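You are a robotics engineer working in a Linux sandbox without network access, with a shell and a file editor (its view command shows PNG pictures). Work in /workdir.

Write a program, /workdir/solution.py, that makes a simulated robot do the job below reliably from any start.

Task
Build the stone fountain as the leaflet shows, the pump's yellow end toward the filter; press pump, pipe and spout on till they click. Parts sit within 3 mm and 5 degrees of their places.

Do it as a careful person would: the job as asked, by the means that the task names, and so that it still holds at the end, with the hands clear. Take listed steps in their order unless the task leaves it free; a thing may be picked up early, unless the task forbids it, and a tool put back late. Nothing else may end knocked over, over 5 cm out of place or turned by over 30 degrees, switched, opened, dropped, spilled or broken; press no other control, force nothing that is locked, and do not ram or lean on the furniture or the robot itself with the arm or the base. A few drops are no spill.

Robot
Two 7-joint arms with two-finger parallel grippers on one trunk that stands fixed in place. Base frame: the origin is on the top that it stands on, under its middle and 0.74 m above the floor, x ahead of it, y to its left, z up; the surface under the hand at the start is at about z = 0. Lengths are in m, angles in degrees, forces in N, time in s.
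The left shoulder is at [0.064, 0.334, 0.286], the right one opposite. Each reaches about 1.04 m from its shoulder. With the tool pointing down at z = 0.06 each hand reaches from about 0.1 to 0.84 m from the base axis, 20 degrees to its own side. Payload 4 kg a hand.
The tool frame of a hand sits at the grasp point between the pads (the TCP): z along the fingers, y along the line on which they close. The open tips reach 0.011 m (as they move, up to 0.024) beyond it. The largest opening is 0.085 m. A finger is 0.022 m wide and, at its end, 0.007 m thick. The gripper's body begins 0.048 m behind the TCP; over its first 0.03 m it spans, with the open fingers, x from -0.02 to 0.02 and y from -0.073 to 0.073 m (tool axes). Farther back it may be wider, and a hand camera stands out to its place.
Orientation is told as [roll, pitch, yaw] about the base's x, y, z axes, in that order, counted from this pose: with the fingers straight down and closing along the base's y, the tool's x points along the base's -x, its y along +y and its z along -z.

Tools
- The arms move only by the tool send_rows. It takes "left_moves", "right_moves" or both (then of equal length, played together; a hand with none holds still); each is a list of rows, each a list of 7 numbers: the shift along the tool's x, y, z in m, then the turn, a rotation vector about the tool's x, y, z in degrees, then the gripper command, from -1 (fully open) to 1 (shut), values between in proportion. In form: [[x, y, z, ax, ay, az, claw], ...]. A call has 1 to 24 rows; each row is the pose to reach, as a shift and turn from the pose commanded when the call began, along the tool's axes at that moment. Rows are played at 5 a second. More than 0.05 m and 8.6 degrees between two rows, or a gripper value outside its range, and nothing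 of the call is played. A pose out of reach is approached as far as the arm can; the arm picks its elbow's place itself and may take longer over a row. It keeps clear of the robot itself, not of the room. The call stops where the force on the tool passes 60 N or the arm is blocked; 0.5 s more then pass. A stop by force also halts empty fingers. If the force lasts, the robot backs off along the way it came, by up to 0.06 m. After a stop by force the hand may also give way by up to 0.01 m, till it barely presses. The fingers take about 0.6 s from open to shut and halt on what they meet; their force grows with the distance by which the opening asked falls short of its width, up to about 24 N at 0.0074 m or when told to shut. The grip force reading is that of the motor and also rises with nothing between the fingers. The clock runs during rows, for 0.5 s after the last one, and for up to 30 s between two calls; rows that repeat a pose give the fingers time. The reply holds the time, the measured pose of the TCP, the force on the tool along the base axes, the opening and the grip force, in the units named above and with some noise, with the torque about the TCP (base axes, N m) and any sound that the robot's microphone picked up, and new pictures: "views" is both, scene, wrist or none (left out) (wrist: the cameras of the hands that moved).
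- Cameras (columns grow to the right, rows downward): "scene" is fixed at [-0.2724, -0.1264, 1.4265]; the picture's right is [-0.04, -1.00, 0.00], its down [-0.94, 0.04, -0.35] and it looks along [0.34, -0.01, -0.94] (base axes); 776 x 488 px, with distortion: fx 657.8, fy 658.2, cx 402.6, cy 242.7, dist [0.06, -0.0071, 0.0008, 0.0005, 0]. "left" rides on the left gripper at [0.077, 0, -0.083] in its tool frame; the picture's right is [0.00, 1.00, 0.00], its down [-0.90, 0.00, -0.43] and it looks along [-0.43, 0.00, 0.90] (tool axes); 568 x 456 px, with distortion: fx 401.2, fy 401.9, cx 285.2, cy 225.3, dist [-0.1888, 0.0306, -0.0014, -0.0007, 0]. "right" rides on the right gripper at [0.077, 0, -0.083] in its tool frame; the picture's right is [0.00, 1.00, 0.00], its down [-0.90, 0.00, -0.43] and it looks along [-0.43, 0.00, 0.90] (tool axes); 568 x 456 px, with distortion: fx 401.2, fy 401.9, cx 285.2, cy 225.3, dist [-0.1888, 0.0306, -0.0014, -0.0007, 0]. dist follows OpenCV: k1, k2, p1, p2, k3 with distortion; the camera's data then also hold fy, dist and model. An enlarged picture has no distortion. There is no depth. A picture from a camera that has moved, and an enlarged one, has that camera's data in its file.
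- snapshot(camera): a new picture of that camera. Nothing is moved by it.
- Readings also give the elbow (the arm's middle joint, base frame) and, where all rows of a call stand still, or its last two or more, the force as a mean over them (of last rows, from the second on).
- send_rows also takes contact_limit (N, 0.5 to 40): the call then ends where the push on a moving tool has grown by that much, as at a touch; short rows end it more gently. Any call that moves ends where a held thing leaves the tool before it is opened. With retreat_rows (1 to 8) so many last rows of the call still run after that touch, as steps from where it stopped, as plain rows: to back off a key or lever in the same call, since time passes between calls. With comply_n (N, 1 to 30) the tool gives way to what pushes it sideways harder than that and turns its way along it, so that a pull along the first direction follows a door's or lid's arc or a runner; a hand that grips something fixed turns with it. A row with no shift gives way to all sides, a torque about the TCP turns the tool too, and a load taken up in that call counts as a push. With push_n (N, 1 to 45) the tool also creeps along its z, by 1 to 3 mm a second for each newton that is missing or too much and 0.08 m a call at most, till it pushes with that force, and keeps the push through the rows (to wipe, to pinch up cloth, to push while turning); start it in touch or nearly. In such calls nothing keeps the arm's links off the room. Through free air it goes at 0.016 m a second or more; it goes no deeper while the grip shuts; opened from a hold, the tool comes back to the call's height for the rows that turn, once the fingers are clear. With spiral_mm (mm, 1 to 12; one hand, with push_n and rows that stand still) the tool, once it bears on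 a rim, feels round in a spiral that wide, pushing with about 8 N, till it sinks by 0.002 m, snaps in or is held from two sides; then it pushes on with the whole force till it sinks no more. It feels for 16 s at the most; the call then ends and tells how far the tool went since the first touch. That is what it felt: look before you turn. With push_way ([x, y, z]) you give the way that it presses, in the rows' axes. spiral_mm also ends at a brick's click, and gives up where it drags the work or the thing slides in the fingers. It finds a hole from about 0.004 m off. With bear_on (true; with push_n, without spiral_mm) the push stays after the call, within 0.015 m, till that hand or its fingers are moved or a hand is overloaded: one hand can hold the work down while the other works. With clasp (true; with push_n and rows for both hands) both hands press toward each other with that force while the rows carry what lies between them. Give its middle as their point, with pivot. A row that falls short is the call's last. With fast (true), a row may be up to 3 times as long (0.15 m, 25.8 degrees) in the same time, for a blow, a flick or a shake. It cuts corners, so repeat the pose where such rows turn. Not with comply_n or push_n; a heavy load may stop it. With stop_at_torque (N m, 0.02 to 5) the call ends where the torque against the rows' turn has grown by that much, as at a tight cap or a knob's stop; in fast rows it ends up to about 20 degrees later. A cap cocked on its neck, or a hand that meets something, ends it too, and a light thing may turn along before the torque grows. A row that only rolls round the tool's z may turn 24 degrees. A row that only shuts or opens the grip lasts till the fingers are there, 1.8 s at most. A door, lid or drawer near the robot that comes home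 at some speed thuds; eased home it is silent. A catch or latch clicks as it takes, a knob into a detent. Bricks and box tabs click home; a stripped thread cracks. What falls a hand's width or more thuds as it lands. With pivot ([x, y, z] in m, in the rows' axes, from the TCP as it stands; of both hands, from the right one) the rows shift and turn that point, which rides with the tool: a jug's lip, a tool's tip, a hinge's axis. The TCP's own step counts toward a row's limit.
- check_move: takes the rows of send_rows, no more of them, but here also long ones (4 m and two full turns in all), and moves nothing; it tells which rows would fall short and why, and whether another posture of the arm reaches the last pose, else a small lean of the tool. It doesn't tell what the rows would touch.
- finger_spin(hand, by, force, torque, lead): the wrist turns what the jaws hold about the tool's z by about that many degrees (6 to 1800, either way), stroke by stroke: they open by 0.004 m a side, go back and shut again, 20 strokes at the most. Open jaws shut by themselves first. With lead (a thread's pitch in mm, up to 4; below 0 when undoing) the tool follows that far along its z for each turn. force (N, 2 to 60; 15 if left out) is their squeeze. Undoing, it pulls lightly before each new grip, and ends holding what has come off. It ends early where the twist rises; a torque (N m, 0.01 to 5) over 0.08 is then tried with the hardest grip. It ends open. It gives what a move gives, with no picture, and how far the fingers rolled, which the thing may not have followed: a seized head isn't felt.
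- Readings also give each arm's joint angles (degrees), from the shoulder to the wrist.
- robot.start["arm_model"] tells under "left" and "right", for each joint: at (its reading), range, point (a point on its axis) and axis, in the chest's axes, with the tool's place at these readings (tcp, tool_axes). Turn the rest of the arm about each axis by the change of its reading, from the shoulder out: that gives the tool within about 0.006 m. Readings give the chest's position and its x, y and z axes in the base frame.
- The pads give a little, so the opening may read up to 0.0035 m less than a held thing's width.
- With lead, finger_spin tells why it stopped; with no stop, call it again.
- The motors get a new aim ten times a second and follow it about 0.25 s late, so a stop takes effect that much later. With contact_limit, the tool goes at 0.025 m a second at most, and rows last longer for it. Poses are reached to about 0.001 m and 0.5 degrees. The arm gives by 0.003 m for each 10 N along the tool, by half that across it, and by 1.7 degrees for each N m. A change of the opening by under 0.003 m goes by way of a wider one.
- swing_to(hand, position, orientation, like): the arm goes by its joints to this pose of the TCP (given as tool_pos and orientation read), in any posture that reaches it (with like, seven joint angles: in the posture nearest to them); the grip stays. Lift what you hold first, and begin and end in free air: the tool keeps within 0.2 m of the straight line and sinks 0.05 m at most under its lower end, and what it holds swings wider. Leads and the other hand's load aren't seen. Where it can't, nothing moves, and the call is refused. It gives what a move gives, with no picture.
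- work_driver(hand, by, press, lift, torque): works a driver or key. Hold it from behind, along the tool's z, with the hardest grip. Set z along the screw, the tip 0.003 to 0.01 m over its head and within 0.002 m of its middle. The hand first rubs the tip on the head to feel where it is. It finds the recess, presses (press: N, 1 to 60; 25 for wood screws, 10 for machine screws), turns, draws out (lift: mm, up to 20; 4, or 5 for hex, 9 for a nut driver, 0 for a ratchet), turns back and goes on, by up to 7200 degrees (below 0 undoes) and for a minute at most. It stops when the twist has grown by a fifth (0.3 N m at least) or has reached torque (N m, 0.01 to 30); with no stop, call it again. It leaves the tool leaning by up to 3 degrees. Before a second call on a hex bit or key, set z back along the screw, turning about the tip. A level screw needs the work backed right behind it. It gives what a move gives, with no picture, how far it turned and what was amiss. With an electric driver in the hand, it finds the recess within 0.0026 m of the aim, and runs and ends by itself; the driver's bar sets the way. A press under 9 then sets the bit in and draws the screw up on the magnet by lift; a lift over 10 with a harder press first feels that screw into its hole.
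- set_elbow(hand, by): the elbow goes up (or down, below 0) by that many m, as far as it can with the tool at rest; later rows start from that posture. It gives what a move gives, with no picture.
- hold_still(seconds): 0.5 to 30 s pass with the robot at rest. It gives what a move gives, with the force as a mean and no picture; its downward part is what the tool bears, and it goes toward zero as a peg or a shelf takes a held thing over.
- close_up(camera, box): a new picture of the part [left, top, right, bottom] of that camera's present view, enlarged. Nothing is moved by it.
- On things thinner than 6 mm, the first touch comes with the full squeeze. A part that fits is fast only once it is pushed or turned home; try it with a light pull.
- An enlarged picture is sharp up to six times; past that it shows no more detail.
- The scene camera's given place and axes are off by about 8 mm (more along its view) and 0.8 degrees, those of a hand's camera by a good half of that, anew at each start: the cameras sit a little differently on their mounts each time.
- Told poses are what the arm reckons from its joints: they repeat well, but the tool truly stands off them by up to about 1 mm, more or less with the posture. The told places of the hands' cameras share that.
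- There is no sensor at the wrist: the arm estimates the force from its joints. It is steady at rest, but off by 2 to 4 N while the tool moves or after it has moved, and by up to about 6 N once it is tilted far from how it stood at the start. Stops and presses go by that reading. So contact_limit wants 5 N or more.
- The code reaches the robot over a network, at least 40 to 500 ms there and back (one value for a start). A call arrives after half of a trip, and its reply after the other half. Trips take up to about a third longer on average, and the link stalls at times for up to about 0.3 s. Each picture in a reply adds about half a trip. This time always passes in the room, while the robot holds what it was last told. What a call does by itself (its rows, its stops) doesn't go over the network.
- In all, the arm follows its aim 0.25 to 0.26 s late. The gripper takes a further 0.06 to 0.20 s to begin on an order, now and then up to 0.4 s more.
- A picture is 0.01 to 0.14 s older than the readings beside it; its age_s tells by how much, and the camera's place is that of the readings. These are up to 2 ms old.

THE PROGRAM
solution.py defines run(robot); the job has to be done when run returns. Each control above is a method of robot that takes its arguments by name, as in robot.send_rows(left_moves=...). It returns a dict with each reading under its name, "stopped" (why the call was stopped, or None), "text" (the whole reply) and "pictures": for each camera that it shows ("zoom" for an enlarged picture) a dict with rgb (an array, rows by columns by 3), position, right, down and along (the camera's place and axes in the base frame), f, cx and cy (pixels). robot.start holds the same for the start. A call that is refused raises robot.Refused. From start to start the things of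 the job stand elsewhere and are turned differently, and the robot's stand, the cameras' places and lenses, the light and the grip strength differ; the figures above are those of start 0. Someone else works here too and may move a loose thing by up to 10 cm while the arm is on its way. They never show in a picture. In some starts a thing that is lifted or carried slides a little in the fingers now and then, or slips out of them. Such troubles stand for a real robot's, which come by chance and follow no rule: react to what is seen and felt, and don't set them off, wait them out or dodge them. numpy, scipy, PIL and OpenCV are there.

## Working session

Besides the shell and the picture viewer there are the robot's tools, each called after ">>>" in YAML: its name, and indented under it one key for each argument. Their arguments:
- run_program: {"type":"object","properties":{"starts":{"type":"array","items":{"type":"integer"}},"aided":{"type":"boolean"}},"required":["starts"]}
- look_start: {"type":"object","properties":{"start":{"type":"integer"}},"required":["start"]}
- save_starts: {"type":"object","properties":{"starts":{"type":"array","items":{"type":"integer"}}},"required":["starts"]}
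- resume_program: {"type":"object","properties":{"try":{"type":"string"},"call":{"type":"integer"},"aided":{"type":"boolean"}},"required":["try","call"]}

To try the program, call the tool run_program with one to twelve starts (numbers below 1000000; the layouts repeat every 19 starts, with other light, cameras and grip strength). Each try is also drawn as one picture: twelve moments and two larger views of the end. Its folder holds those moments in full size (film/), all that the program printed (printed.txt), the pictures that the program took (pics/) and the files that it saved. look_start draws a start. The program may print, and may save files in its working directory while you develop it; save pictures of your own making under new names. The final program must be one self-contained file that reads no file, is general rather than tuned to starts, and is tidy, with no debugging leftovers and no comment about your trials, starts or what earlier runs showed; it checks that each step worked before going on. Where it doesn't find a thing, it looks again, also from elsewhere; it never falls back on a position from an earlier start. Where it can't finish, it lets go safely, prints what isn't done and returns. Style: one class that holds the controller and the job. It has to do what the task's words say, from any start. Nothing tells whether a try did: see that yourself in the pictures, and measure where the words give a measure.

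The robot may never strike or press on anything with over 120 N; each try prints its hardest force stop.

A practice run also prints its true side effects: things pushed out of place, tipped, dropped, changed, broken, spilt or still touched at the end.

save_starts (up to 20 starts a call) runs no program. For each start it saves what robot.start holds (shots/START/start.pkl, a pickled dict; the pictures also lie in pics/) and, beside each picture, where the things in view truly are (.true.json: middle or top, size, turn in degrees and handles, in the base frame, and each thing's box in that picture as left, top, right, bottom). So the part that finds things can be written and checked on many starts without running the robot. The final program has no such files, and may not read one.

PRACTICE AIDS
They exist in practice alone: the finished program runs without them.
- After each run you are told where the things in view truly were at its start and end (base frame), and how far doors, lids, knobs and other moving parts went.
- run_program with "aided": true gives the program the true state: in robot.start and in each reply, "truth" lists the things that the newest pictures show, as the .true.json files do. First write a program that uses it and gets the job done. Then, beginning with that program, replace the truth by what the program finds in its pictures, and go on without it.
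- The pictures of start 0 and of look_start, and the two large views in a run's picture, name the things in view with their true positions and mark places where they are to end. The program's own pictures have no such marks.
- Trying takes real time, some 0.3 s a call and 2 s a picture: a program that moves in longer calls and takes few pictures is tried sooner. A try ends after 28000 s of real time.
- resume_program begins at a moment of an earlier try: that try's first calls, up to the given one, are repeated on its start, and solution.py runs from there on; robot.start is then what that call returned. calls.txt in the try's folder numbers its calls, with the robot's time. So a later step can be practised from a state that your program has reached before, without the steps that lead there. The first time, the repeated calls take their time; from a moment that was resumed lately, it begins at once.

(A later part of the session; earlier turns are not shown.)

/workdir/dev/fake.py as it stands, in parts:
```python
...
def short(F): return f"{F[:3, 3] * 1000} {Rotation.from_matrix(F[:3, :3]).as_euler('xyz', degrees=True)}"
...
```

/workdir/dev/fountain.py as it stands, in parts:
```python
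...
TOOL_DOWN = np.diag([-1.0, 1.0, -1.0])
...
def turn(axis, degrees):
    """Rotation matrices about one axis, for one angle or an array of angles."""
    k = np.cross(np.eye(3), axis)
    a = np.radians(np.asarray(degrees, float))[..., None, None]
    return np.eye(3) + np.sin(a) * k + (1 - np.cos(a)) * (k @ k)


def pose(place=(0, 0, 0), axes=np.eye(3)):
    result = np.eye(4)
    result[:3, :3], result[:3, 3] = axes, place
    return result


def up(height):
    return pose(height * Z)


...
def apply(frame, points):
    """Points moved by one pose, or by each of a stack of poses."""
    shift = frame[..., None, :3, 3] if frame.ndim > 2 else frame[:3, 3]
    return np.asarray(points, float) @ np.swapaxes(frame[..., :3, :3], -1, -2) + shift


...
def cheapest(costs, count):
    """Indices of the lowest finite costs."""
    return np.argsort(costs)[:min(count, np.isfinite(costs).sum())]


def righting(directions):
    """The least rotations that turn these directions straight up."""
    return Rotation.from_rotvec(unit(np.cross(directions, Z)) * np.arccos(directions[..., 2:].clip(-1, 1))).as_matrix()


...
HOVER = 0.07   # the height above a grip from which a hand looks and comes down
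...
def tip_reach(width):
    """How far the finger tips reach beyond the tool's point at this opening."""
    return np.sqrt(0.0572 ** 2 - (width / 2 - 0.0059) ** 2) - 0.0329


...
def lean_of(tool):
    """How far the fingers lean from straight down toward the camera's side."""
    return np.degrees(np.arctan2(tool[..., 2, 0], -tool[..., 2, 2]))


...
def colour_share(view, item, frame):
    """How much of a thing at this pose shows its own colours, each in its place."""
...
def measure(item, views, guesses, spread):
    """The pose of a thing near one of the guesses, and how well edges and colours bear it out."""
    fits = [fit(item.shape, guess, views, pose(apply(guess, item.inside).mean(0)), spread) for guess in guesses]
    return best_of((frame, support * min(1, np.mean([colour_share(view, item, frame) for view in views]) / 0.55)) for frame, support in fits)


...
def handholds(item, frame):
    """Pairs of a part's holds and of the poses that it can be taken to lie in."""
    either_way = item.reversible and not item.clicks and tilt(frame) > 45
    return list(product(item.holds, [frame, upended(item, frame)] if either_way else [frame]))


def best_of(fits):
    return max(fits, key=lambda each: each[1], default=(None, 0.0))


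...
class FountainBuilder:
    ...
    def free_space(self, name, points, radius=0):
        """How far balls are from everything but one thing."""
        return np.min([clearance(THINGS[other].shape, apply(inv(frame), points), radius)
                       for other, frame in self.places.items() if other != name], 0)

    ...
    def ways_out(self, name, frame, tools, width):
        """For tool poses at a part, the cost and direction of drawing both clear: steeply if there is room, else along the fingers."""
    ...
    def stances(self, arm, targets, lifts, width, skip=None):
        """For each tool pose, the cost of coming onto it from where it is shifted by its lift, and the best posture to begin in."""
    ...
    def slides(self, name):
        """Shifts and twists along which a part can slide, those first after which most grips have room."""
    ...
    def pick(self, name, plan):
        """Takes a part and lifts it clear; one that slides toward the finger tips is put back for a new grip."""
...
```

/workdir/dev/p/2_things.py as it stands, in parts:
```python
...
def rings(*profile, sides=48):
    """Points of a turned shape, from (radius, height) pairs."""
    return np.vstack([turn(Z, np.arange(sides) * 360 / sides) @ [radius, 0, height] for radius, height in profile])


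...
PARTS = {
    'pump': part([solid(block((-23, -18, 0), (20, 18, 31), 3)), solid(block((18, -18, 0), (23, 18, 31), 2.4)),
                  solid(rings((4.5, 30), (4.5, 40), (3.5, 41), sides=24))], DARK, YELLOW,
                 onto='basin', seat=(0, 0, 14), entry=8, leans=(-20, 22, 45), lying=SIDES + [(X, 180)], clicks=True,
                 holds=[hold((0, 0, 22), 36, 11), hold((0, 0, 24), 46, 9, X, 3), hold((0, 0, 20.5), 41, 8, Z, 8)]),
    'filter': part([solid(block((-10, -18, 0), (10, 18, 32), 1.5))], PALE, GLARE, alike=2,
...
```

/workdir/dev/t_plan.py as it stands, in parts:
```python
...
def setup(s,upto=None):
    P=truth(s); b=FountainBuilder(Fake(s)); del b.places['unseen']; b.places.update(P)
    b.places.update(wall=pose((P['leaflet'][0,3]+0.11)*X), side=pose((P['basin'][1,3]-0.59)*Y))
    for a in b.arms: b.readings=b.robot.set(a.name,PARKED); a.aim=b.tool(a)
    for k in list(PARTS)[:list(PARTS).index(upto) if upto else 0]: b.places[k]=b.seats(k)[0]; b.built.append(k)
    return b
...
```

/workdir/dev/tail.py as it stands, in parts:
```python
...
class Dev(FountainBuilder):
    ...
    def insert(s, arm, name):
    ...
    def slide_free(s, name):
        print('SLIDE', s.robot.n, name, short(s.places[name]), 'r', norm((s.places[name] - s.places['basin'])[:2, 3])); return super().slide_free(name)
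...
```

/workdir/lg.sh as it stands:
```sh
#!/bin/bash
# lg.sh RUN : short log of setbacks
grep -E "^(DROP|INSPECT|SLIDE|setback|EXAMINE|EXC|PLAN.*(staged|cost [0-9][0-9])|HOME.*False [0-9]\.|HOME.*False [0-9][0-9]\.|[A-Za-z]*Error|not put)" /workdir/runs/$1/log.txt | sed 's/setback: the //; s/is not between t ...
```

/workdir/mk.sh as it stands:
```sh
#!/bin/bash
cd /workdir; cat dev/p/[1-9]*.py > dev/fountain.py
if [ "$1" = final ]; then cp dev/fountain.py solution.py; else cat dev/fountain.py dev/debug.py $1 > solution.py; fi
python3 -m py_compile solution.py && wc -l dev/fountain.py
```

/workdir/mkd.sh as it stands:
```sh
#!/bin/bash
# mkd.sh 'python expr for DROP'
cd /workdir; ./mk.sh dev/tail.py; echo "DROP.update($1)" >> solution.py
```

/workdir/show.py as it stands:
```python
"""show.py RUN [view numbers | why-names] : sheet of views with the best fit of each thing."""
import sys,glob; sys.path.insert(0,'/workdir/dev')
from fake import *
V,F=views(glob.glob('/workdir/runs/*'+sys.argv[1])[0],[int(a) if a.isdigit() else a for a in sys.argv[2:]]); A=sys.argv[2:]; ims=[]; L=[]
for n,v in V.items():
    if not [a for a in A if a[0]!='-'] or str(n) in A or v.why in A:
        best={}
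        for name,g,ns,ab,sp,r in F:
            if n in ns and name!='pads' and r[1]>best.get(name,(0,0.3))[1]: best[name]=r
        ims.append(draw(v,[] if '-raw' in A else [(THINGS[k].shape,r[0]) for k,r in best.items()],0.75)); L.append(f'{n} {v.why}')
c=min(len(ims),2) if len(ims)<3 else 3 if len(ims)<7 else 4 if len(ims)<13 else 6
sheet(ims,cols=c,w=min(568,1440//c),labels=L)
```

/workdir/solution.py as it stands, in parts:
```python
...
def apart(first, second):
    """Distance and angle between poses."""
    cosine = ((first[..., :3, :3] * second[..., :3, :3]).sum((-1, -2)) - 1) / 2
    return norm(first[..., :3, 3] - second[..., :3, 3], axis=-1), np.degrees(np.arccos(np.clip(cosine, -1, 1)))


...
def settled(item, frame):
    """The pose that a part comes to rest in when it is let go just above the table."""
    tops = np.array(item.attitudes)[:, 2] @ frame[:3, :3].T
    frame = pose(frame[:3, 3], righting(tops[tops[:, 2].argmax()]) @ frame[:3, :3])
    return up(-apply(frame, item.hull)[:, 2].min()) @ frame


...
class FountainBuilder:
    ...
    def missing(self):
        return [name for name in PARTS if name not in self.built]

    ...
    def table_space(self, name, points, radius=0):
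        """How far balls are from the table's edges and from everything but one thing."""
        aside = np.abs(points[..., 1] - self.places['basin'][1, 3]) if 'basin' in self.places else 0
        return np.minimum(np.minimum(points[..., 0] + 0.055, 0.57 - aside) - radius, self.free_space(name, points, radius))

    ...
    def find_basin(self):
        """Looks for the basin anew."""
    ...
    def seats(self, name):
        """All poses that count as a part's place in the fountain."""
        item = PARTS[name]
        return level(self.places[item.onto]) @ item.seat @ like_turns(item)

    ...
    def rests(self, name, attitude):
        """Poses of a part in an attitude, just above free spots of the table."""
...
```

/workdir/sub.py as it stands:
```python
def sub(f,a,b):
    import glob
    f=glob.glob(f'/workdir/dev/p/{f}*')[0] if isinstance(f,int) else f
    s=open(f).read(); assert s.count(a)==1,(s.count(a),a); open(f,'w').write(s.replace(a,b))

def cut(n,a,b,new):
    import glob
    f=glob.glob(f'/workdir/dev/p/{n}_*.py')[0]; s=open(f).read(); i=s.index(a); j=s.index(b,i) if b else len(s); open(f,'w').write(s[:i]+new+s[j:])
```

```bash
cd /workdir; cat > dev/t_slips.py <<'E'
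import re,glob,sys
tot=0; runs=0; withs=0
for f in sorted(glob.glob('/workdir/runs/*/log.txt')):
    if f.split('/')[3]<sys.argv[1]: continue
    L=open(f).read().split('\n'); inj=False; o=[]; pick=None; last=None; runs+=1
    for l in L:
        if l.startswith('DROP'): inj=True
        m=re.match(r'  \[\d+\] t\d+ (\w+) \w \[(.*?)\]',l)
        if m:
            last=[float(x) for x in m[2].split()]
        if l.startswith('SURVEY') and '] err' in l: pick=last
        m=re.match(r'setback: the (.*) is not between',l)
        if m:
            if not inj and pick: o.append(f'{m[1][:5]}:{((last[0]-pick[0])**2+(last[1]-pick[1])**2)**.5:.0f}/z{last[2]:.0f}')
            inj=False
    tot+=len(o); withs+=bool(o)
    if o: print(f.split('/')[3],*o)
print(runs,withs,tot)
E
python3 dev/t_slips.py 019; python3 show.py 039_start78 381 383 385 392 388 390
```

```text
019_start5 black:1/z101 black:0/z104
020_start1 red s:160/z141 red s:189/z132
020_start3 pipe:70/z257
021_start5 pipe:0/z161
021_start6 green:290/z215
025_start23 pump:217/z56
025_start25 filte:47/z77 filte:679/z72
025_start7 pump:0/z65
028_start21 green:111/z122 green:6/z96 spout:58/z133 spout:121/z159
028_start7 filte:1/z69 cover:163/z191
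028_start8 green:0/z56
029_start19 red s:31/z125 spout:318/z178 spout:217/z131 spout:0/z50 spout:53/z88
029_start20 filte:1/z61
029_start23 cover:184/z165
030_start25 pipe:1/z161
033_start27 pipe:0/z54 pipe:65/z135 pipe:0/z149
033_start38 pipe:0/z151 pipe:0/z82 pipe:0/z81 pipe:0/z85
034_start27 pump:0/z65
034_start38 pipe:28/z238 pipe:1/z149 green:69/z278
035_start39 pipe:10/z152 pipe:97/z61 red s:204/z145
037_start44 cover:0/z60 red s:63/z76 white:147/z44 white:778/z62 white:145/z104
037_start45 black:1/z129 red s:88/z56 white:0/z50
039_start79 red s:0/z47 green:1/z193
58 23 50
```

View /workdir/pics/a.png

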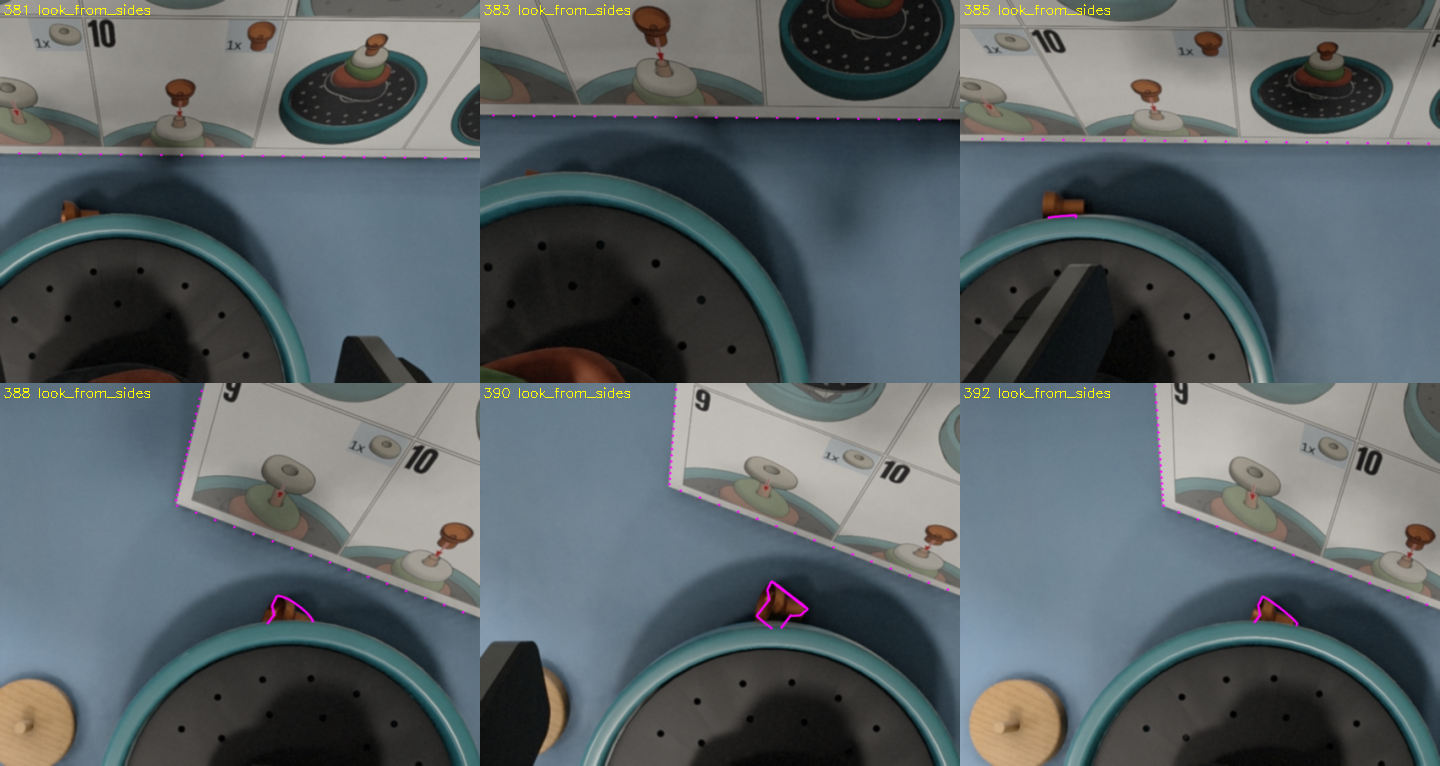

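```bash
cd /workdir; cat dev/t_slide.py; sed -n 1,14p dev/t_plan.py; ./lg.sh 039_start76 60 | sed -n 27,50p
```

```text
import sys; sys.path.insert(0,'/workdir/dev')
from t_fall import *
for n in sys.argv[2:]:
    n=next(k for k in PARTS if k.startswith(n))
    for zone in ('in','by'):
        o=[]
        for s in range(int(sys.argv[1])):
            b=setup(s%9,n); f=fallen(b,n,zone,np.random.default_rng(s))
            if f is None: continue
            b.places[n]=f; b.fallen.add(n); moves=[]
            b.park=b.travel=b.recover=lambda *a:0
            def mv(arm,t,**k): moves.append(t); arm.aim=t
            b.move=mv; r='X'
            for k in range(6):
                if b.plan(n): r=str(k); break
                f=b.places[n]
                try: b.slide_free(n)
                except RuntimeError: r='H'; break
                M=pose(apply(f,PARTS[n].middle)); c=inv(M)@moves[-1]@inv(moves[-2])@M
                b.places[n]=M@nudge(0.8*np.append(c[:3,3],0.7*Rotation.from_matrix(c[:3,:3]).as_rotvec()))@inv(M)@f
            o.append(r)
        print(n,zone,*o,flush=True)
import sys; sys.path.insert(0,'dev')
from fake import *
import time
def setup(s,upto=None):
    P=truth(s); b=FountainBuilder(Fake(s)); del b.places['unseen']; b.places.update(P)
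    b.places.update(wall=pose((P['leaflet'][0,3]+0.11)*X), side=pose((P['basin'][1,3]-0.59)*Y))
    for a in b.arms: b.readings=b.robot.set(a.name,PARKED); a.aim=b.tool(a)
    for k in list(PARTS)[:list(PARTS).index(upto) if upto else 0]: b.places[k]=b.seats(k)[0]; b.built.append(k)
    return b
def say(b,n):
    t=time.time()
    try: p=b.plan(n); return p,f"{n[:4]} {p.arm.name[0]}{p.cost:.0f}@{lean_of(p.tool):.0f}{'s' if p.way[2]<.99 else ''}w{p.hold.width*1000:.0f}{'' if p.direct else '>%.0f'%tilt(p.target)}({time.time()-t:.0f}s)"
    except AttributeError: return None,f'{n[:4].upper()}({time.time()-t:.0f}s)'
if __name__=='__main__':
SLIDE 383 black stone [ 265.69 -312.61   31.22] [-153.27   -3.2   171.33] r 0.12836139590355528
EXAMINE 398 black stone [ 0.28 -0.32  0.01] 0.73 err [-0.65  0.4   0.2 ] yaw -0.4 tilt 179.8/155 foot -0.005
PLAN black stone none: staged slide
SLIDE/REMOVAL black stone None
SLIDE 398 black stone [ 273.39 -323.59   31.7 ] [-179.85   -0.15  149.64] r 0.13986419319116106
EXAMINE 413 black stone [ 0.28 -0.32  0.01] 0.78 err [-0.61 -0.11  1.15] yaw 0.5 tilt 157.2/157 foot -0.005
PLAN black stone none: staged slide
SLIDE/REMOVAL black stone None
SLIDE 413 black stone [ 279.11 -322.59   30.75] [-157.4    -3.03  149.55] r 0.1395391047158441
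EXAMINE 428 black stone [ 0.28 -0.33  0.01] 0.74 err [-0.19 -0.68 -0.88] yaw -0.4 tilt 179.9/180 foot 0.0
PLAN black stone none: staged slide
SLIDE/REMOVAL black stone None
SLIDE 428 black stone [ 280.82 -328.71   22.62] [179.95  -0.12 144.65] r 0.14584119065992115
EXAMINE 443 black stone [ 0.32 -0.34  0.01] 0.79 err [ 0.3   0.11 -0.2 ] yaw -0.1 tilt 179.9/180 foot 0.0
PLAN black stone right cost 28.3 lean 22 staged w57 [  34.   49.   73.  124.  -47.   76. -149.] 4.6s
PLAN black stone right cost 28.3 lean -41 staged w57 [75. 63.  0. 55. 36. 84. 53.] 2.9s
EXAMINE 496 black stone [0.39 0.14 0.01] 0.85 err [-0.24  1.09 -0.69] yaw -0.1 tilt 0.3/0 foot 0.0
PLAN green stone right cost 12.6 lean 36 staged w47 [-127.   40.  -41.  130.   26.   61.  155.] 3.0s
DROP white stone [ 0.34 -0.26  0.17]
white stone fell
EXAMINE 631 white stone [ 0.35 -0.27  0.01] 0.88 err [0.39 0.23 0.04] yaw -0.8 tilt 0.3/0 foot 0.064
INSPECT 666 [('bla', 0.61, 0.6), ('bla', 0.61, 0.6), ('red', 0.78, 0.1), ('red', 0.78, 0.1), ('gre', 0.85, 0.5), ('gre', 0.85, 0.5
```

```bash
cd /workdir; sed -i 's/if b.plan(n): r=str(k); break/if b.removal(n): r=str(k); break/' dev/t_slide.py; (timeout 280 python3 dev/t_slide.py 14 spout pipe > /tmp/s1.txt 2>&1 & timeout 280 python3 dev/t_slide.py 14 filter white red > /tmp/s2.txt 2>&1; wait); cat /tmp/s1.txt /tmp/s2.txt; python3 - <<'E'
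import sys; sys.path.insert(0,'/workdir')
from sub import sub, cut
sub(8,"        gaps = []\n        for place, lying in handholds(item, frame):","        gaps = [self.free_space(name, apply(paths[:, -2:], [middle[:3, 3]]), 0.09)]\n        for place, lying in handholds(item, frame):")
cut(8,"    def slide_free(self, name):","            side, choice = np.unravel_index",'''    def slide_free(self, name):
        """Sets the finger tips on a part that leaves no room for a grip, and draws it to where there is more."""
        frame, width = self.places[name], 0.01
        points, middle = apply(frame, PARTS[name].hull), apply(frame, PARTS[name].middle)
        offsets = np.vstack([np.zeros(3), 0.6 * (points[(points @ rings((1, 0), sides=8).T).argmax(0)] - middle)])
        tops = [pose((*(middle + offset)[:2], points[:, 2].max() + 0.008)) for offset in offsets]
        hands = np.array([pose(axes=turn(Z, yaw) @ TOOL_DOWN @ turn(Y, lean)) @ up(-tip_reach(width))
                          for yaw, lean in product(range(0, 360, 15), (0, 15, -15, 35, -30))])
        tools = np.vstack([top @ hands for top in tops])
        tolls, ways = self.ways_out(name, frame, tools, width)
        tolls += np.abs(lean_of(tools)) / 5 + 8 * offsets.any(1).repeat(len(hands))
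        likely = cheapest(tolls, 150)
        tools, tolls, ways = tools[likely], tolls[likely], ways[likely]
        for slide in self.slides(name) if len(tools) else ():
            options = [(arm, *self.stances(arm, tools, HOVER * ways, width, name)) for arm in self.arms]
            costs = [each + self.stances(arm, slide @ tools, HOVER * Z, width, name)[0] + tolls for arm, each, _ in options]
''')
E
./mk.sh dev/tail.py; cat > /tmp/s3.py <<'E'
import sys; sys.path.insert(0,'/workdir/dev')
from t_fall import *
b=setup(2,'spout'); b.places['spout']=pose((.47204,.06943,.00735),Rotation.from_euler('xyz',(.08,71.94,-31.08),degrees=True).as_matrix())
b.park=b.travel=b.recover=lambda *a:0
def mv(arm,t,**k): print(arm.name,short(t),lean_of(t)); arm.aim=t
b.move=mv; print(apply(b.places['spout'],PARTS['spout'].middle)); t=time.time(); b.slide_free('spout'); print(time.time()-t)
E
python3 /tmp/s3.py
```

```text
spout in 0 0 0 0 0 0 0 0 0 0 0 0 0 0
spout by 0 0 0 0 0 0 0 0 0 0 0 0 0 0
pipe in 0 0 0 0 0 0 0 0 0 0 0 0 0 0
filter in 0 0 0 0 0 0 0 0 0 1 0 0 0 0
filter by 1 0 0 0 0 0 0 0 0 H 0 0 0 0
1789 dev/fountain.py
[0.48 0.06 0.01]
right [497.98  69.13  59.79] [-180.  -15. -165.] 14.999999999999998
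right [497.98  69.13  59.79] [-180.  -15. -165.] 14.999999999999998
right [494.55 112.73  59.79] [180.   -15.   161.69] 14.999999999999998
3.9176101684570312
```

```bash
cd /workdir; export OMP_NUM_THREADS=1 OPENBLAS_NUM_THREADS=1; (timeout 500 python3 dev/t_slide.py 12 filter pump > /tmp/s1.txt 2>&1 & timeout 500 python3 dev/t_slide.py 12 white green red black > /tmp/s2.txt 2>&1; wait); cat /tmp/s1.txt /tmp/s2.txt
```

```text
filter in 0 0 0 0 0 0 0 0 0 1 0 0
filter by 2 0 0 0 0 0 0 0 0 H 0 0
pump in 1 0 0 1 0 0 0 0 0 0 0 0
pump by 1 0 0 0 0 0 0 0 0 1 0 0
white stone in 0 1 0 0 0 0 0 1 0 0 0 0
white stone by 0 1 0 0 0 0 0 1 0 H 0 0
green stone in 0 0 0 0 0 0 0 0 1 0 0 0
green stone by 0 0 0 0 0 0 0 0 0 H 0 0
red stone in 1 1 1 X 3 1 1 1 1 2 1 1
red stone by 0 1 1 1 1 0 0 2 1 1 0 0
black stone in 1 1 1 0 0 1 0 0 0 1 0 0
black stone by 0 1 1 1 1 1 0 1 0 1 0 0
```

```bash
cd /workdir; python3 - <<'E'
import sys; sys.path.insert(0,'/workdir')
from sub import sub, cut
sub(8,"(1.5, 1.5, 1, 0.1, 0.1, angle)","(2, 2, 1, 0.1, 0.1, angle)")
sub(8,'''                del self.built[self.built.index(name):]
''','''                self.find_basin()
                if apart(self.seats(name)[0], seat)[0] > 0.006:
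                    raise RuntimeError('the basin has been moved')
                del self.built[self.built.index(name):]
''')
sub(8,'''        tries = dict.fromkeys(PARTS, 0)
        while self.missing() and max(tries.values()) < 30:
            name = self.missing()[0]
            tries[name] += 1
''','''        while self.missing() and min(self.patience.values()) > 0:
            name = self.missing()[0]
            self.patience[name] -= 1
''')
sub(7,'''                raise RuntimeError(f'the {name} is not to be found')''','''                self.patience[name] -= 8
                raise RuntimeError(f'the {name} is not to be found')''')
sub(8,'''        raise RuntimeError(f'no hand gets at the {name}')''','''        self.patience[name] -= 4
        raise RuntimeError(f'no hand gets at the {name}')''')
sub(6,"        self.table_tint = {}\n","        self.table_tint, self.patience = {}, dict.fromkeys(PARTS, 35)\n")
E
./mk.sh final; awk 'length>140' solution.py | wc -l; python3 -m pyflakes solution.py 2>&1 | head; grep -n "#" solution.py | cut -c1-150; grep -B12 -A14 "red stone cannot be put" runs/039_start79/log.txt | cut -c1-170
```

```text
1793 dev/fountain.py
2
python3.13: No module named pyflakes
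22:# Poses
100:# Shapes: lists of convex pieces
151:# Colours: ranges of log(red / green), log(blue / green) and log(green), counted from the table's own
157:GLARE = (0.075, -0.1, 0.25), (0.3, -0.01, 2.0)  # pale things that are overexposed
162:OLIVE = (0.0, -1.2, -2.5), (0.4, -0.2, 0.3)  # copper that mirrors the basin
166:PLAY = 0.014   # how much wider than a part the fingers open beside it
271:# Arms and hands
274:HOVER = 0.07   # the height above a grip from which a hand looks and comes down
276:FINGER_BALLS = 16   # so many of a hand's balls are the fingers'
277:# Joint angles in which a hand's camera overlooks its own side, the middle, the near edge and the outer edge of the table.
281:# Balls round an upright arm: link, height above the table, radius.
441:# Pictures
513:            # Very long sides get fewer points, or they would drown out the ends.
614:# Finding things
616:# How far (mm along x, y, z and degrees about them) a thing that rests on the table may be from a guess.
649:        # Seen from above, the upright pipe mirrors what it stands on, except in its mouth.
777:            # A stone without a pattern has never been lifted, so it cannot have turned over.
788:    # It likelier rests on a face than leans on something.
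835:    # Readings and room to move
937:    # Moves
1041:    # Looking
1148:        # After a setback, things may have been pushed from places that the view does not show.
1333:    # Planning
1452:    # Taking a part
1558:    # Putting a part in
1631:            # Its ends look alike, but only one of them fits the pump.
1684:    # The job
1713:            # The cover hides the pipe from the hand that carries it, so that hand looks first.
EXAMINE 220 red stone [ 0.1  -0.41  0.01] 0.91 err [-0.04 -0.57 -0.08] yaw -0.8 tilt 0.1/0 foot 0.0
HOME red stone False 341.4mm 9.0deg err [-0.04 -0.57 -0.08] yaw -0.8 tilt 0.1/0 foot 0.0
PLAN red stone right cost 10.4 lean 43 direct w52 [ -29.   41.   40.  134.  -17.   58. -150.] 0.1s
  [221] t388 swing r [ 105.1 -413.1   94. ] F[1.8, 0.1, 2.4] o85.1/0  dq 3 q [ -28   42   42  134  -18   58 -148]  
SURVEY 222 lost [] new [] moved [] red stone [0.89 0.67] err [-0.57 -0.59 -0.08] yaw -0.8 tilt 0.1/0 foot 0.0
  [223] t391 send_ r [ 104.6 -412.6   53.4] F[1.6, 0.8, 2.4] o66.3/0 {'contact_limit': 10}   
SURVEY 224 lost [] new [] moved [] red stone [0.84] err [-0.25 -0.75 -0.08] yaw -0.8 tilt 0.1/0 foot 0.0
  [225] t393 send_ r [ 105.1 -413.1   23.6] F[1.2, 0.7, 1.7] o66.3/0 {'contact_limit': 10}   
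SURVEY 226 lost [] new [] moved [] red stone [0.83] err [-0.38 -0.79 -0.08] yaw -0.9 tilt 0.1/0 foot 0.0
  [227] t394 send_ r [ 105.2 -413.1   23.7] F[1.6, 0.9, 1.8] o52.8/19    
  [228] t397 send_ r [ 104.9 -413.8   52.9] F[3.1, -1.3, -3.4] o52.5/22 {'contact_limit': 13}   
LOAD 229 red stone [0.35 0.75 0.67] change [ 4.83 -0.51  1.14] [ -0.44 -22.99  -1.93] err [-0.44 -0.27  0.5 ] yaw -0.6 tilt 23.3/25 foot 0.012
setback: the red stone cannot be put there as it is held
  [230] t401 swing r [ 103.  -426.6  145. ] F[2.8, 0.2, -1.0] o52.5/22  dq 0 q [ -24   34   48  131  -11   68 -151]  
  [231] t404 swing r [ 179.8 -430.3  187.8] F[-1.2, -2.2, 1.9] o52.5/22  dq 1 q [  23   30   34  125   11   73 -151]  
  [232] t406 swing r [ 420.5 -255.8  203. ] F[-3.3, -1.7, 0.0] o52.5/22  dq 1 q [  54   41   13  100   37   82 -143]  
  [233] t408 swing r [507.  139.5 188.6] F[-2.6, -0.2, -4.2] o52.5/23  dq 2 q [  73   56    1   77   72   73 -128]  
  [234] t410 swing r [489.2 150.8  51.8] F[-1.6, 0.1, -3.8] o52.5/22  dq 2 q [  76   70    2   72   72   71 -139]  
LOAD 235 red stone [0.36 0.67 0.67 0.68 0.65] change [ 1.62  0.49 -1.51] [  1.87 -10.57   0.69] err [-0.42  0.48 -0.4 ] yaw 0.2 tilt 10.6/12 foot 0.021
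  [236] t412 send_ r [486.6 151.7  33.7] F[-2.6, 0.7, -3.6] o52.5/22 {'contact_limit': 8}   
  [237] t413 send_ r [487.4 152.3  32.4] F[-2.1, -0.2, -2.7] o52.5/22 {'contact_limit': 8}  stopped in row 1 (right hand): the force on the tool changed by as much as was
  [238] t414 send_ r [487.7 151.4  32.6] F[-1.5, 1.4, -1.0] o66.0/0    
  [239] t415 send_ r [487.2 151.3  72.5] F[-1.9, 0.6, -2.1] o66.0/0    
  [240] t417 send_ r [487.2 151.7 102.3] F[-1.9, 0.4, -2.0] o85.1/0    
HOME red stone False 381.8mm 136.9deg err [-6.79  4.31 11.46] yaw -2.7 tilt 0.9/0 foot 0.0
PLAN red stone right cost 6.1 lean 36 direct w52 [  65.   55.   -0.   67.   41.   62. -108.] 0.4s
  [242] t420 swing r [487.9 156.2 106.3] F[-1.7, 1.0, -1.5] o85.1/0  dq 1 q [  65   55    1   67   40   62 -107]  
```

```bash
cd /workdir; python3 - <<'E'
import sys; sys.path.insert(0,'/workdir')
from sub import sub, cut
sub(8,'''        if apply(frame, item.hull)[:, 2].min() < 0.006 and apart(settled(item, frame), frame)[1] < 15:
            frame = settled(item, frame)
''','''        resting = settled(item, frame)
        if apart(resting, frame)[1] < 15 and self.free_space(name, apply(resting, item.inside)).min() > -0.0005:
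            frame = resting
''')
cut(8,"    def rests(self, name, attitude):","        frames = np.array([pose(spot,",'''    def rests(self, name, attitude, near=None):
        """Poses of a part in an attitude, just above free spots of the table, rather those near a point if one is given."""
        item = PARTS[name]
        spots = self.random.uniform((0.16, -0.5, 0.02), (0.5, 0.4, 0.02), (400, 3))
        radius = norm(item.hull - item.middle, axis=1).max() + 0.02
        room = self.table_space(name, spots, radius)
        if near is not None:
            room = np.minimum(room, 5 * room) - 0.1 * norm(spots - near, axis=1)
''')
sub(8,"self.rests(arm.load, each) for each in attitudes","self.rests(arm.load, each, arm.aim[:3, 3]) for each in attitudes")
E
./mk.sh final; awk 'length>140{print FILENAME": "FNR": "$0}' dev/p/*; cat > /tmp/unused.py <<'E'
import ast,collections
src=open('/workdir/solution.py').read(); t=ast.parse(src)
names=collections.Counter([n.id for n in ast.walk(t) if isinstance(n,ast.Name) and isinstance(n.ctx,ast.Load)]+[n.attr for n in ast.walk(t) if isinstance(n,ast.Attribute) and isinstance(n.ctx,ast.Load)])
for n in ast.walk(t):
    if isinstance(n,ast.FunctionDef):
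        if not names[n.name]: print('unused fn',n.name)
        loads={m.id for m in ast.walk(n) if isinstance(m,ast.Name) and isinstance(m.ctx,ast.Load)}
        for v in {m.id for m in ast.walk(n) if isinstance(m,ast.Name) and isinstance(m.ctx,ast.Store)}|{a.arg for a in n.args.args}:
            if v not in loads and v!='_': print('unused var',n.name,v)
    if isinstance(n,ast.Attribute) and isinstance(n.ctx,ast.Store) and not names[n.attr]: print('attr',n.attr)
for n in t.body:
    if isinstance(n,ast.Assign):
        for m in ast.walk(n.targets[0]):
            if isinstance(m,ast.Name) and not names[m.id]: print('global',m.id)
    if isinstance(n,(ast.Import,ast.ImportFrom)):
        for a in n.names:
            if not names[a.asname or a.name]: print('import',a.name)
E
python3 /tmp/unused.py; cat > /tmp/s4.py <<'E'
import sys; sys.path.insert(0,'/workdir/dev')
from t_fall import *
for n in PARTS:
    b=setup(2,n); it=PARTS[n]
    print(n,*[round(1000*b.free_space(n,apply(settled(it,f),it.inside)).min(),1) for f in (b.seats(n)[0],b.places[n])])
E
python3 /tmp/s4.py
```

```text
1796 dev/fountain.py
dev/p/5_find.py: 49:     return best_of((frame, support * min(1, np.mean([colour_share(view, item, frame) for view in views]) / 0.55)) for frame, support in fits)
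dev/p/5_find.py: 177:     flat = [measure(item, views, [pose(apply(frame, item.middle), righting(top) @ frame[:3, :3]) @ pose(-item.middle)], (3, 3, 4, 0.3, 0.3, 8))
unused fn __init__
unused var balls self
unused var calibrate self
pump -6.6 29.3
filter -6.6 34.1
pipe -13.8 -5.4
cover -5.0 50.0
black stone -7.9 40.4
red stone -6.7 50.0
green stone -6.7 50.0
white stone -6.6 50.0
spout -9.2 38.3
```

```bash
cd /workdir; python3 - <<'E'
import sys; sys.path.insert(0,'/workdir')
from sub import sub, cut
sub(5,"    return best_of((frame, support * min(1, np.mean([colour_share(view, item, frame) for view in views]) / 0.55)) for frame, support in fits)",
"    return best_of((frame, support * min(1, np.mean([colour_share(view, item, frame) for view in views]) / 0.55))\n                   for frame, support in fits)")
sub(5,"""    flat = [measure(item, views, [pose(apply(frame, item.middle), righting(top) @ frame[:3, :3]) @ pose(-item.middle)], (3, 3, 4, 0.3, 0.3, 8))
            for top in tops]
""","""    flat = [pose(apply(frame, item.middle), righting(top) @ frame[:3, :3]) @ pose(-item.middle) for top in tops]
    flat = [measure(item, views, [each], (3, 3, 4, 0.3, 0.3, 8)) for each in flat]
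""")
E
./mkd.sh '{**{n: 0.25 for n in PARTS}, "calls": 1200}'; cp -r dev/p /tmp/p_040
```

```text
1797 dev/fountain.py
```

>>> run_program:
  starts: [80,81,82,83,84]
  aided: true

```text
start 80: the program ran to its end; ended at 569 s after 324 calls; force stops 0; side effects: none; picture: runs/040_start80/film.png
truly, at the start (base frame, m): fountain basin middle [0.367, -0.086, 0.032], turned -101.0 degrees; filter block middle [0.115, 0.179, 0.016], turned -107.0 degrees; basin cover middle [0.453, 0.337, 0.01], turned 171.0 degrees; large black stone middle [0.422, -0.357, 0.012], turned 92.0 degrees; red stone middle [0.172, -0.224, 0.011], turned 167.0 degrees; green stone middle [0.302, -0.374, 0.01], turned 85.0 degrees; small white stone middle [0.273, -0.273, 0.009], turned 74.0 degrees; cordless pump middle [0.287, 0.261, 0.021], turned -141.0 degrees; copper pipe middle [0.265, 0.096, 0.071], turned 93.0 degrees; copper spout middle [0.483, -0.254, 0.012], turned -38.0 degrees; peg stand middle [0.265, 0.096, 0.015], turned 93.0 degrees; leaflet middle [0.63, -0.191, 0.133], turned -91.0 degrees
truly, at the end (base frame, m): fountain basin middle [0.367, -0.086, 0.032], turned -101.0 degrees; basin cover middle [0.368, -0.086, 0.062], turned -160.0 degrees; large black stone middle [0.368, -0.086, 0.083], turned -101.0 degrees; red stone middle [0.368, -0.086, 0.105], turned -75.0 degrees; green stone middle [0.367, -0.087, 0.125], turned -120.0 degrees; small white stone middle [0.367, -0.087, 0.144], turned -90.0 degrees; cordless pump middle [0.367, -0.086, 0.035], turned -101.0 degrees; copper pipe middle [0.367, -0.086, 0.105], turned 59.0 degrees; copper spout middle [0.367, -0.086, 0.167], turned -2.0 degrees
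built; 9; cpu 77; green stone fell; the fountain is built

start 81: the program ran to its end; ended at 546 s after 322 calls; force stops 0; side effects: none; picture: runs/040_start81/film.png
truly, at the start (base frame, m): fountain basin middle [0.291, -0.032, 0.032], turned -94.0 degrees; filter block middle [0.057, 0.181, 0.016], turned 173.0 degrees; basin cover middle [0.433, 0.317, 0.01], turned 58.0 degrees; large black stone middle [0.413, -0.38, 0.012], turned 59.0 degrees; red stone middle [0.095, -0.212, 0.011], turned -144.0 degrees; green stone middle [0.305, -0.427, 0.01], turned 143.0 degrees; small white stone middle [0.429, -0.248, 0.009], turned -61.0 degrees; cordless pump middle [0.237, 0.181, 0.021], turned 103.0 degrees; copper pipe middle [0.328, 0.136, 0.071], turned 89.0 degrees; copper spout middle [0.296, -0.265, 0.012], turned -69.0 degrees; peg stand middle [0.328, 0.136, 0.015], turned 89.0 degrees; leaflet middle [0.583, -0.072, 0.133], turned -90.0 degrees
truly, at the end (base frame, m): fountain basin middle [0.291, -0.032, 0.032], turned -94.0 degrees; basin cover middle [0.29, -0.032, 0.062], turned 26.0 degrees; large black stone middle [0.291, -0.031, 0.083], turned -94.0 degrees; red stone middle [0.291, -0.031, 0.105], turned -69.0 degrees; green stone middle [0.29, -0.032, 0.125], turned -114.0 degrees; small white stone middle [0.291, -0.033, 0.144], turned -84.0 degrees; copper pipe middle [0.291, -0.032, 0.105], turned 73.0 degrees; copper spout middle [0.291, -0.032, 0.167], turned -79.0 degrees
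built; 9; cpu 79; red stone fell; the fountain is built

start 82: the program ran to its end; ended at 2222 s after 1095 calls; force stops 0; side effects: none; picture: runs/040_start82/film.png
truly, at the start (base frame, m): fountain basin middle [0.373, -0.106, 0.032], turned -102.0 degrees; filter block middle [0.199, 0.248, 0.016], turned 106.0 degrees; basin cover middle [0.562, 0.281, 0.01], turned -102.0 degrees; large black stone middle [0.405, -0.506, 0.012], turned -117.0 degrees; red stone middle [0.189, -0.328, 0.011], turned -121.0 degrees; green stone middle [0.294, -0.415, 0.01], turned -175.0 degrees; small white stone middle [0.457, -0.317, 0.009], turned -81.0 degrees; cordless pump middle [0.231, 0.186, 0.021], turned -107.0 degrees; copper pipe middle [0.393, 0.129, 0.071], turned 70.0 degrees; copper spout middle [0.165, -0.068, 0.012], turned -108.0 degrees; leaflet middle [0.621, -0.14, 0.133], turned -90.0 degrees; peg stand middle [0.393, 0.129, 0.015], turned 70.0 degrees
truly, at the end (base frame, m): fountain basin middle [0.373, -0.106, 0.032], turned -102.0 degrees; filter block middle [0.364, -0.147, 0.03], turned -101.0 degrees; basin cover middle [0.373, -0.106, 0.062], turned -162.0 degrees; large black stone middle [0.374, -0.106, 0.083], turned -102.0 degrees; red stone middle [0.374, -0.107, 0.105], turned -77.0 degrees; green stone middle [0.373, -0.107, 0.125], turned -122.0 degrees; small white stone middle [0.373, -0.106, 0.144], turned -92.0 degrees; cordless pump middle [0.373, -0.106, 0.035], turned -102.0 degrees; copper pipe middle [0.373, -0.106, 0.105], turned 22.0 degrees; copper spout middle [0.373, -0.106, 0.167], turned -172.0 degrees
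built; 9; cpu 254; pump fell; pump does not go home; pump is not where the hand went; pump does not go home; pump is not where the hand went; pump does not go home; pump does not go home; fingers are not round the pump; pump does not go home; pump does not go home; pump has gone from its place; right arm has no clear way

start 83: the program ran to its end; ended at 1771 s after 924 calls; force stops 0; side effects: none; picture: runs/040_start83/film.png
truly, at the start (base frame, m): fountain basin middle [0.379, -0.08, 0.032], turned -91.0 degrees; filter block middle [0.138, 0.206, 0.016], turned 77.0 degrees; basin cover middle [0.496, 0.278, 0.01], turned -18.0 degrees; large black stone middle [0.368, -0.335, 0.012], turned -115.0 degrees; red stone middle [0.176, -0.272, 0.011], turned -45.0 degrees; green stone middle [0.203, -0.437, 0.01], turned -111.0 degrees; small white stone middle [0.466, -0.252, 0.009], turned 162.0 degrees; cordless pump middle [0.217, 0.049, 0.021], turned -142.0 degrees; copper pipe middle [0.299, 0.109, 0.071], turned 95.0 degrees; copper spout middle [0.452, -0.354, 0.012], turned 147.0 degrees; peg stand middle [0.299, 0.109, 0.015], turned 95.0 degrees; leaflet middle [0.615, -0.141, 0.133], turned -92.0 degrees
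truly, at the end (base frame, m): fountain basin middle [0.379, -0.08, 0.032], turned -91.0 degrees; basin cover middle [0.379, -0.079, 0.062], turned -91.0 degrees; large black stone middle [0.38, -0.078, 0.083], turned -44.0 degrees; red stone middle [0.227, 0.273, 0.011], turned -29.0 degrees; green stone middle [0.484, 0.372, 0.01], turned -73.0 degrees; copper pipe middle [0.379, -0.079, 0.106], turned 82.0 degrees; copper spout middle [0.452, -0.354, 0.012], turned 147.0 degrees; peg stand middle [0.299, 0.109, 0.015], turned 95.0 degrees; leaflet middle [0.615, -0.141, 0.133], turned -92.0 degrees
built; 4; cpu 263; pump fell; black stone fell; black stone is not where the hand went; black stone fell; black stone has gone from its place; red stone fell; black stone has been knocked out of place; fingers are not round the black stone; fingers are not round the black stone; fingers are not round the black stone; fingers are not round the black stone; black stone is not where the hand went

start 84: the program ran to its end; ended at 923 s after 516 calls; force stops 0; side effects: none; picture: runs/040_start84/film.png
truly, at the start (base frame, m): fountain basin middle [0.364, -0.086, 0.032], turned -86.0 degrees; filter block middle [0.193, -0.063, 0.016], turned -56.0 degrees; basin cover middle [0.409, 0.269, 0.01], turned 13.0 degrees; large black stone middle [0.334, -0.528, 0.012], turned -107.0 degrees; red stone middle [0.185, -0.292, 0.011], turned -44.0 degrees; green stone middle [0.302, -0.268, 0.01], turned -127.0 degrees; small white stone middle [0.444, -0.261, 0.009], turned -178.0 degrees; cordless pump middle [0.157, -0.173, 0.021], turned -5.0 degrees; copper pipe middle [0.351, 0.09, 0.071], turned 98.0 degrees; copper spout middle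 [0.292, -0.349, 0.012], turned 65.0 degrees; leaflet middle [0.63, -0.254, 0.133], turned -89.0 degrees; peg stand middle [0.351, 0.09, 0.015], turned 98.0 degrees
truly, at the end (base frame, m): fountain basin middle [0.364, -0.086, 0.032], turned -86.0 degrees; basin cover middle [0.364, -0.086, 0.062], turned 34.0 degrees; large black stone middle [0.365, -0.086, 0.083], turned -86.0 degrees; red stone middle [0.365, -0.085, 0.105], turned -60.0 degrees; green stone middle [0.364, -0.087, 0.125], turned -105.0 degrees; small white stone middle [0.364, -0.086, 0.144], turned -76.0 degrees; copper pipe middle [0.364, -0.086, 0.105], turned -136.0 degrees; copper spout middle [0.364, -0.086, 0.167], turned 68.0 degrees
built; 9; cpu 136; pump is not where the hand went; pump is not where the hand went; pipe fell; black stone has gone from its place; black stone fell; spout fell; the fountain is built
```

```bash
cd /workdir; ./lg.sh 040_start82 50 | cut -c1-115; echo; ./lg.sh 040_start83 36| cut -c1-115
```

```text
DROP pump [ 0.35 -0.04  0.13]
pump fell
EXAMINE 41 pump [ 0.37 -0.11  0.  ] 0.83 err [0.54 2.89 9.32] yaw -0.3 tilt 21.8/159 foot 0.005
HOME pump False 24.6mm 144.6deg err [0.54 2.89 9.32] yaw -0.3 tilt 21.8/159 foot 0.005
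pump does not go home
pump is not where the hand went
pump does not go home
pump is not where the hand went
      2 pump does not go home
fingers are not round the pump
      2 pump does not go home
pump has gone from its place
EXAMINE 521 pump [0.21 0.11 0.01] 0.59 err [ 0.03 -0.14  9.53] yaw 0.5 tilt 0.2/180 foot 0.0
EXAMINE 528 pump [ 0.37 -0.11  0.  ] 0.00 err [ 162.98 -242.      6.82] yaw -124.9 tilt 32.5/180 foot 0.0
EXAMINE 540 pump [ 0.33 -0.64  0.01] 0.00 err [ 105.24 -767.08  152.7 ] yaw -23.0 tilt 90.1/180 foot 0.0
right arm has no clear way
EXAMINE 555 pump [ 0.   -0.64  0.01] 0.06 err [-126.98 -758.06  156.04] yaw 140.7 tilt 90.2/180 foot 0.0
EXAMINE 565 pump [0.21 0.11 0.02] 0.58 err [0.46 0.13 9.34] yaw 0.2 tilt 0.5/180 foot 0.0
EXAMINE 572 pump [ 0.37 -0.11  0.  ] 0.00 err [ 159.04 -245.11   -9.73] yaw -34.7 tilt 95.1/180 foot 0.0
EXAMINE 581 pump [ 0.32 -0.62  0.01] 0.00 err [ 107.37 -762.8   127.79] yaw 156.9 tilt 0.2/180 foot 0.0
EXAMINE 603 pump [0.56 0.28 0.  ] 0.17 err [428.01 160.86 -13.04] yaw -88.5 tilt 62.9/180 foot 0.0
EXAMINE 610 pump [0.39 0.13 0.  ] 0.33 err [180.33  27.56   8.23] yaw -111.6 tilt 59.5/180 foot 0.0
EXAMINE 618 pump [ 0.34 -0.24  0.  ] 0.00 err [ 160.86 -239.38   -0.63] yaw 56.7 tilt 0.1/180 foot 0.0
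EXAMINE 625 pump [ 0.48 -0.2   0.  ] 0.00 err [ 163.63 -241.91    8.5 ] yaw -125.6 tilt 39.7/180 foot 0.0
EXAMINE 632 pump [ 0.51 -0.06  0.  ] 0.00 err [395.6  -95.71 112.62] yaw -127.1 tilt 90.6/180 foot 0.0
EXAMINE 639 pump [0.4  0.03 0.  ] 0.33 err [197.23  19.28  -4.44] yaw -164.0 tilt 0.1/180 foot 0.0
EXAMINE 646 pump [ 0.27 -0.01  0.  ] 0.77 err [-1.31  2.4   3.66] yaw 0.4 tilt 90.1/180 foot 0.0
PLAN pump right cost 33.4 lean -20 staged w46 [ 51.  60. -61.  81.  53.  90.  -4.] 6.6s
pump slid in the fingers
pump does not go home
pump has gone from its place
EXAMINE 783 pump [0.35 0.29 0.01] 0.82 err [ 0.14  0.03 -1.14] yaw 0.5 tilt 89.5/90 foot 0.0
PLAN pump left cost 23.9 lean -41 staged w46 [-29.  36.   0. 122. -38.  57. -20.] 0.9s
INSPECT 906 [('fil', 0.92, 0.2), ('fil', 0.92, 0.2)]
INSPECT 1054 [('bla', 0.53, 0.8), ('bla', 0.53, 0.8), ('red', 0.74, 0.1), ('red', 0.75, 0.1), ('gre', 0.82, 0.1), (
spout is not where the hand went
INSPECT 1066 [('bla', 0.54, 0.2), ('bla', 0.54, 0.2), ('red', 0.77, 0.3), ('red', 0.77, 0.3), ('gre', 0.79, 0.2), (

DROP pump [ 0.31 -0.03  0.14]
pump fell
EXAMINE 41 pump [ 0.38 -0.08  0.  ] 0.80 err [-0.38 -0.23  0.92] yaw -0.5 tilt 90.0/90 foot 0.014
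HOME pump False 75.6mm 96.4deg err [-0.38 -0.23  0.92] yaw -0.5 tilt 90.0/90 foot 0.014
PLAN pump right cost 12.5 lean -27 staged w46 [ 26.  34.   0. 106. -31.  55. -45.] 1.6s
INSPECT 162 [('fil', 0.89, 0.3), ('fil', 0.89, 0.3)]
DROP black stone [ 0.38 -0.23  0.16]
black stone fell
EXAMINE 215 black stone [ 0.44 -0.23  0.01] 0.79 err [-0.71  0.9   0.62] yaw -0.7 tilt 153.6/151 foot -0.006
PLAN black stone none: staged slide
SLIDE/REMOVAL black stone left cost 22.0 lean -20 sink 0.0021
PLAN black stone none: staged slide
SLIDE/REMOVAL black stone left cost 19.1 lean 8 sink 0.0021
black stone is not where the hand went
PLAN black stone none: staged slide
SLIDE/REMOVAL black stone left cost 19.8 lean 15 sink 0.0021
black stone fell
EXAMINE 259 black stone [0.47 0.27 0.01] 0.86 err [-0.95 -1.02 -1.15] yaw -0.4 tilt 179.9/180 foot 0.0
PLAN black stone right cost 17.8 lean -41 staged w57 [72. 69. -0. 40. 43. 73. 79.] 0.6s
EXAMINE 292 black stone [0.42 0.28 0.01] 0.83 err [ 0.46  0.61 -1.19] yaw -0.0 tilt 0.2/0 foot 0.0
black stone has gone from its place
EXAMINE 311 black stone [0.35 0.31 0.01] 0.84 err [-0.21  0.75 -0.99] yaw -0.0 tilt 0.2/0 foot 0.0
PLAN red stone right cost 10.8 lean 50 direct w52 [   5.   46.   36.  134.  -35.   68. -158.] 0.1s
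DROP red stone [ 0.33 -0.11  0.28]
red stone fell
EXAMINE 382 red stone [ 0.38 -0.08  0.  ] 0.06 err [240.56 -63.22 131.24] yaw 65.2 tilt 97.0/180 foot 0.0
EXAMINE 391 red stone [ 0.14 -0.02  0.01] 0.94 err [ 0.61  1.22 -0.63] yaw 0.2 tilt 179.9/180 foot 0.0
PLAN red stone left cost 19.1 lean 22 staged w52 [ 61.  33.   0. 111. -23.  51. 144.] 4.0s
PLAN red stone left cost 13.4 lean -41 staged w52 [ 64.  43.  37. 118.  33.  31.  59.] 1.2s
EXAMINE 444 red stone [0.44 0.29 0.01] 0.90 err [ 0.07 -0.24  0.38] yaw -1.1 tilt 0.1/0 foot 0.0
INSPECT 540 [('bla', 0.25, 0.8), ('bla', 0.55, 23.7), ('lea', 0.87, 0.4), ('lea', 0.87, 0.3), ('sta', 0.93, 1.4), (
black stone has been knocked out of place
EXAMINE 548 black stone [ 0.38 -0.08  0.  ] 0.00 err [ 71.43  12.89 -27.  ] yaw 169.2 tilt 156.8/0 foot 0.071
EXAMINE 572 black stone [0.3  0.11 0.  ] 0.59 err [-34.55  61.13 -14.46] yaw -82.4 tilt 179.9/0 foot 0.071
EXAMINE 579 black stone [ 0.38 -0.22  0.  ] 0.00 err [-62.21 -39.63  90.3 ] yaw -7.0 tilt 179.9/0 foot 0.071
EXAMINE 586 black stone [ 0.5  -0.15  0.  ] 0.00 err [ 62.16  34.09 -27.89] yaw 6.4 tilt 150.2/0 foot 0.071
```

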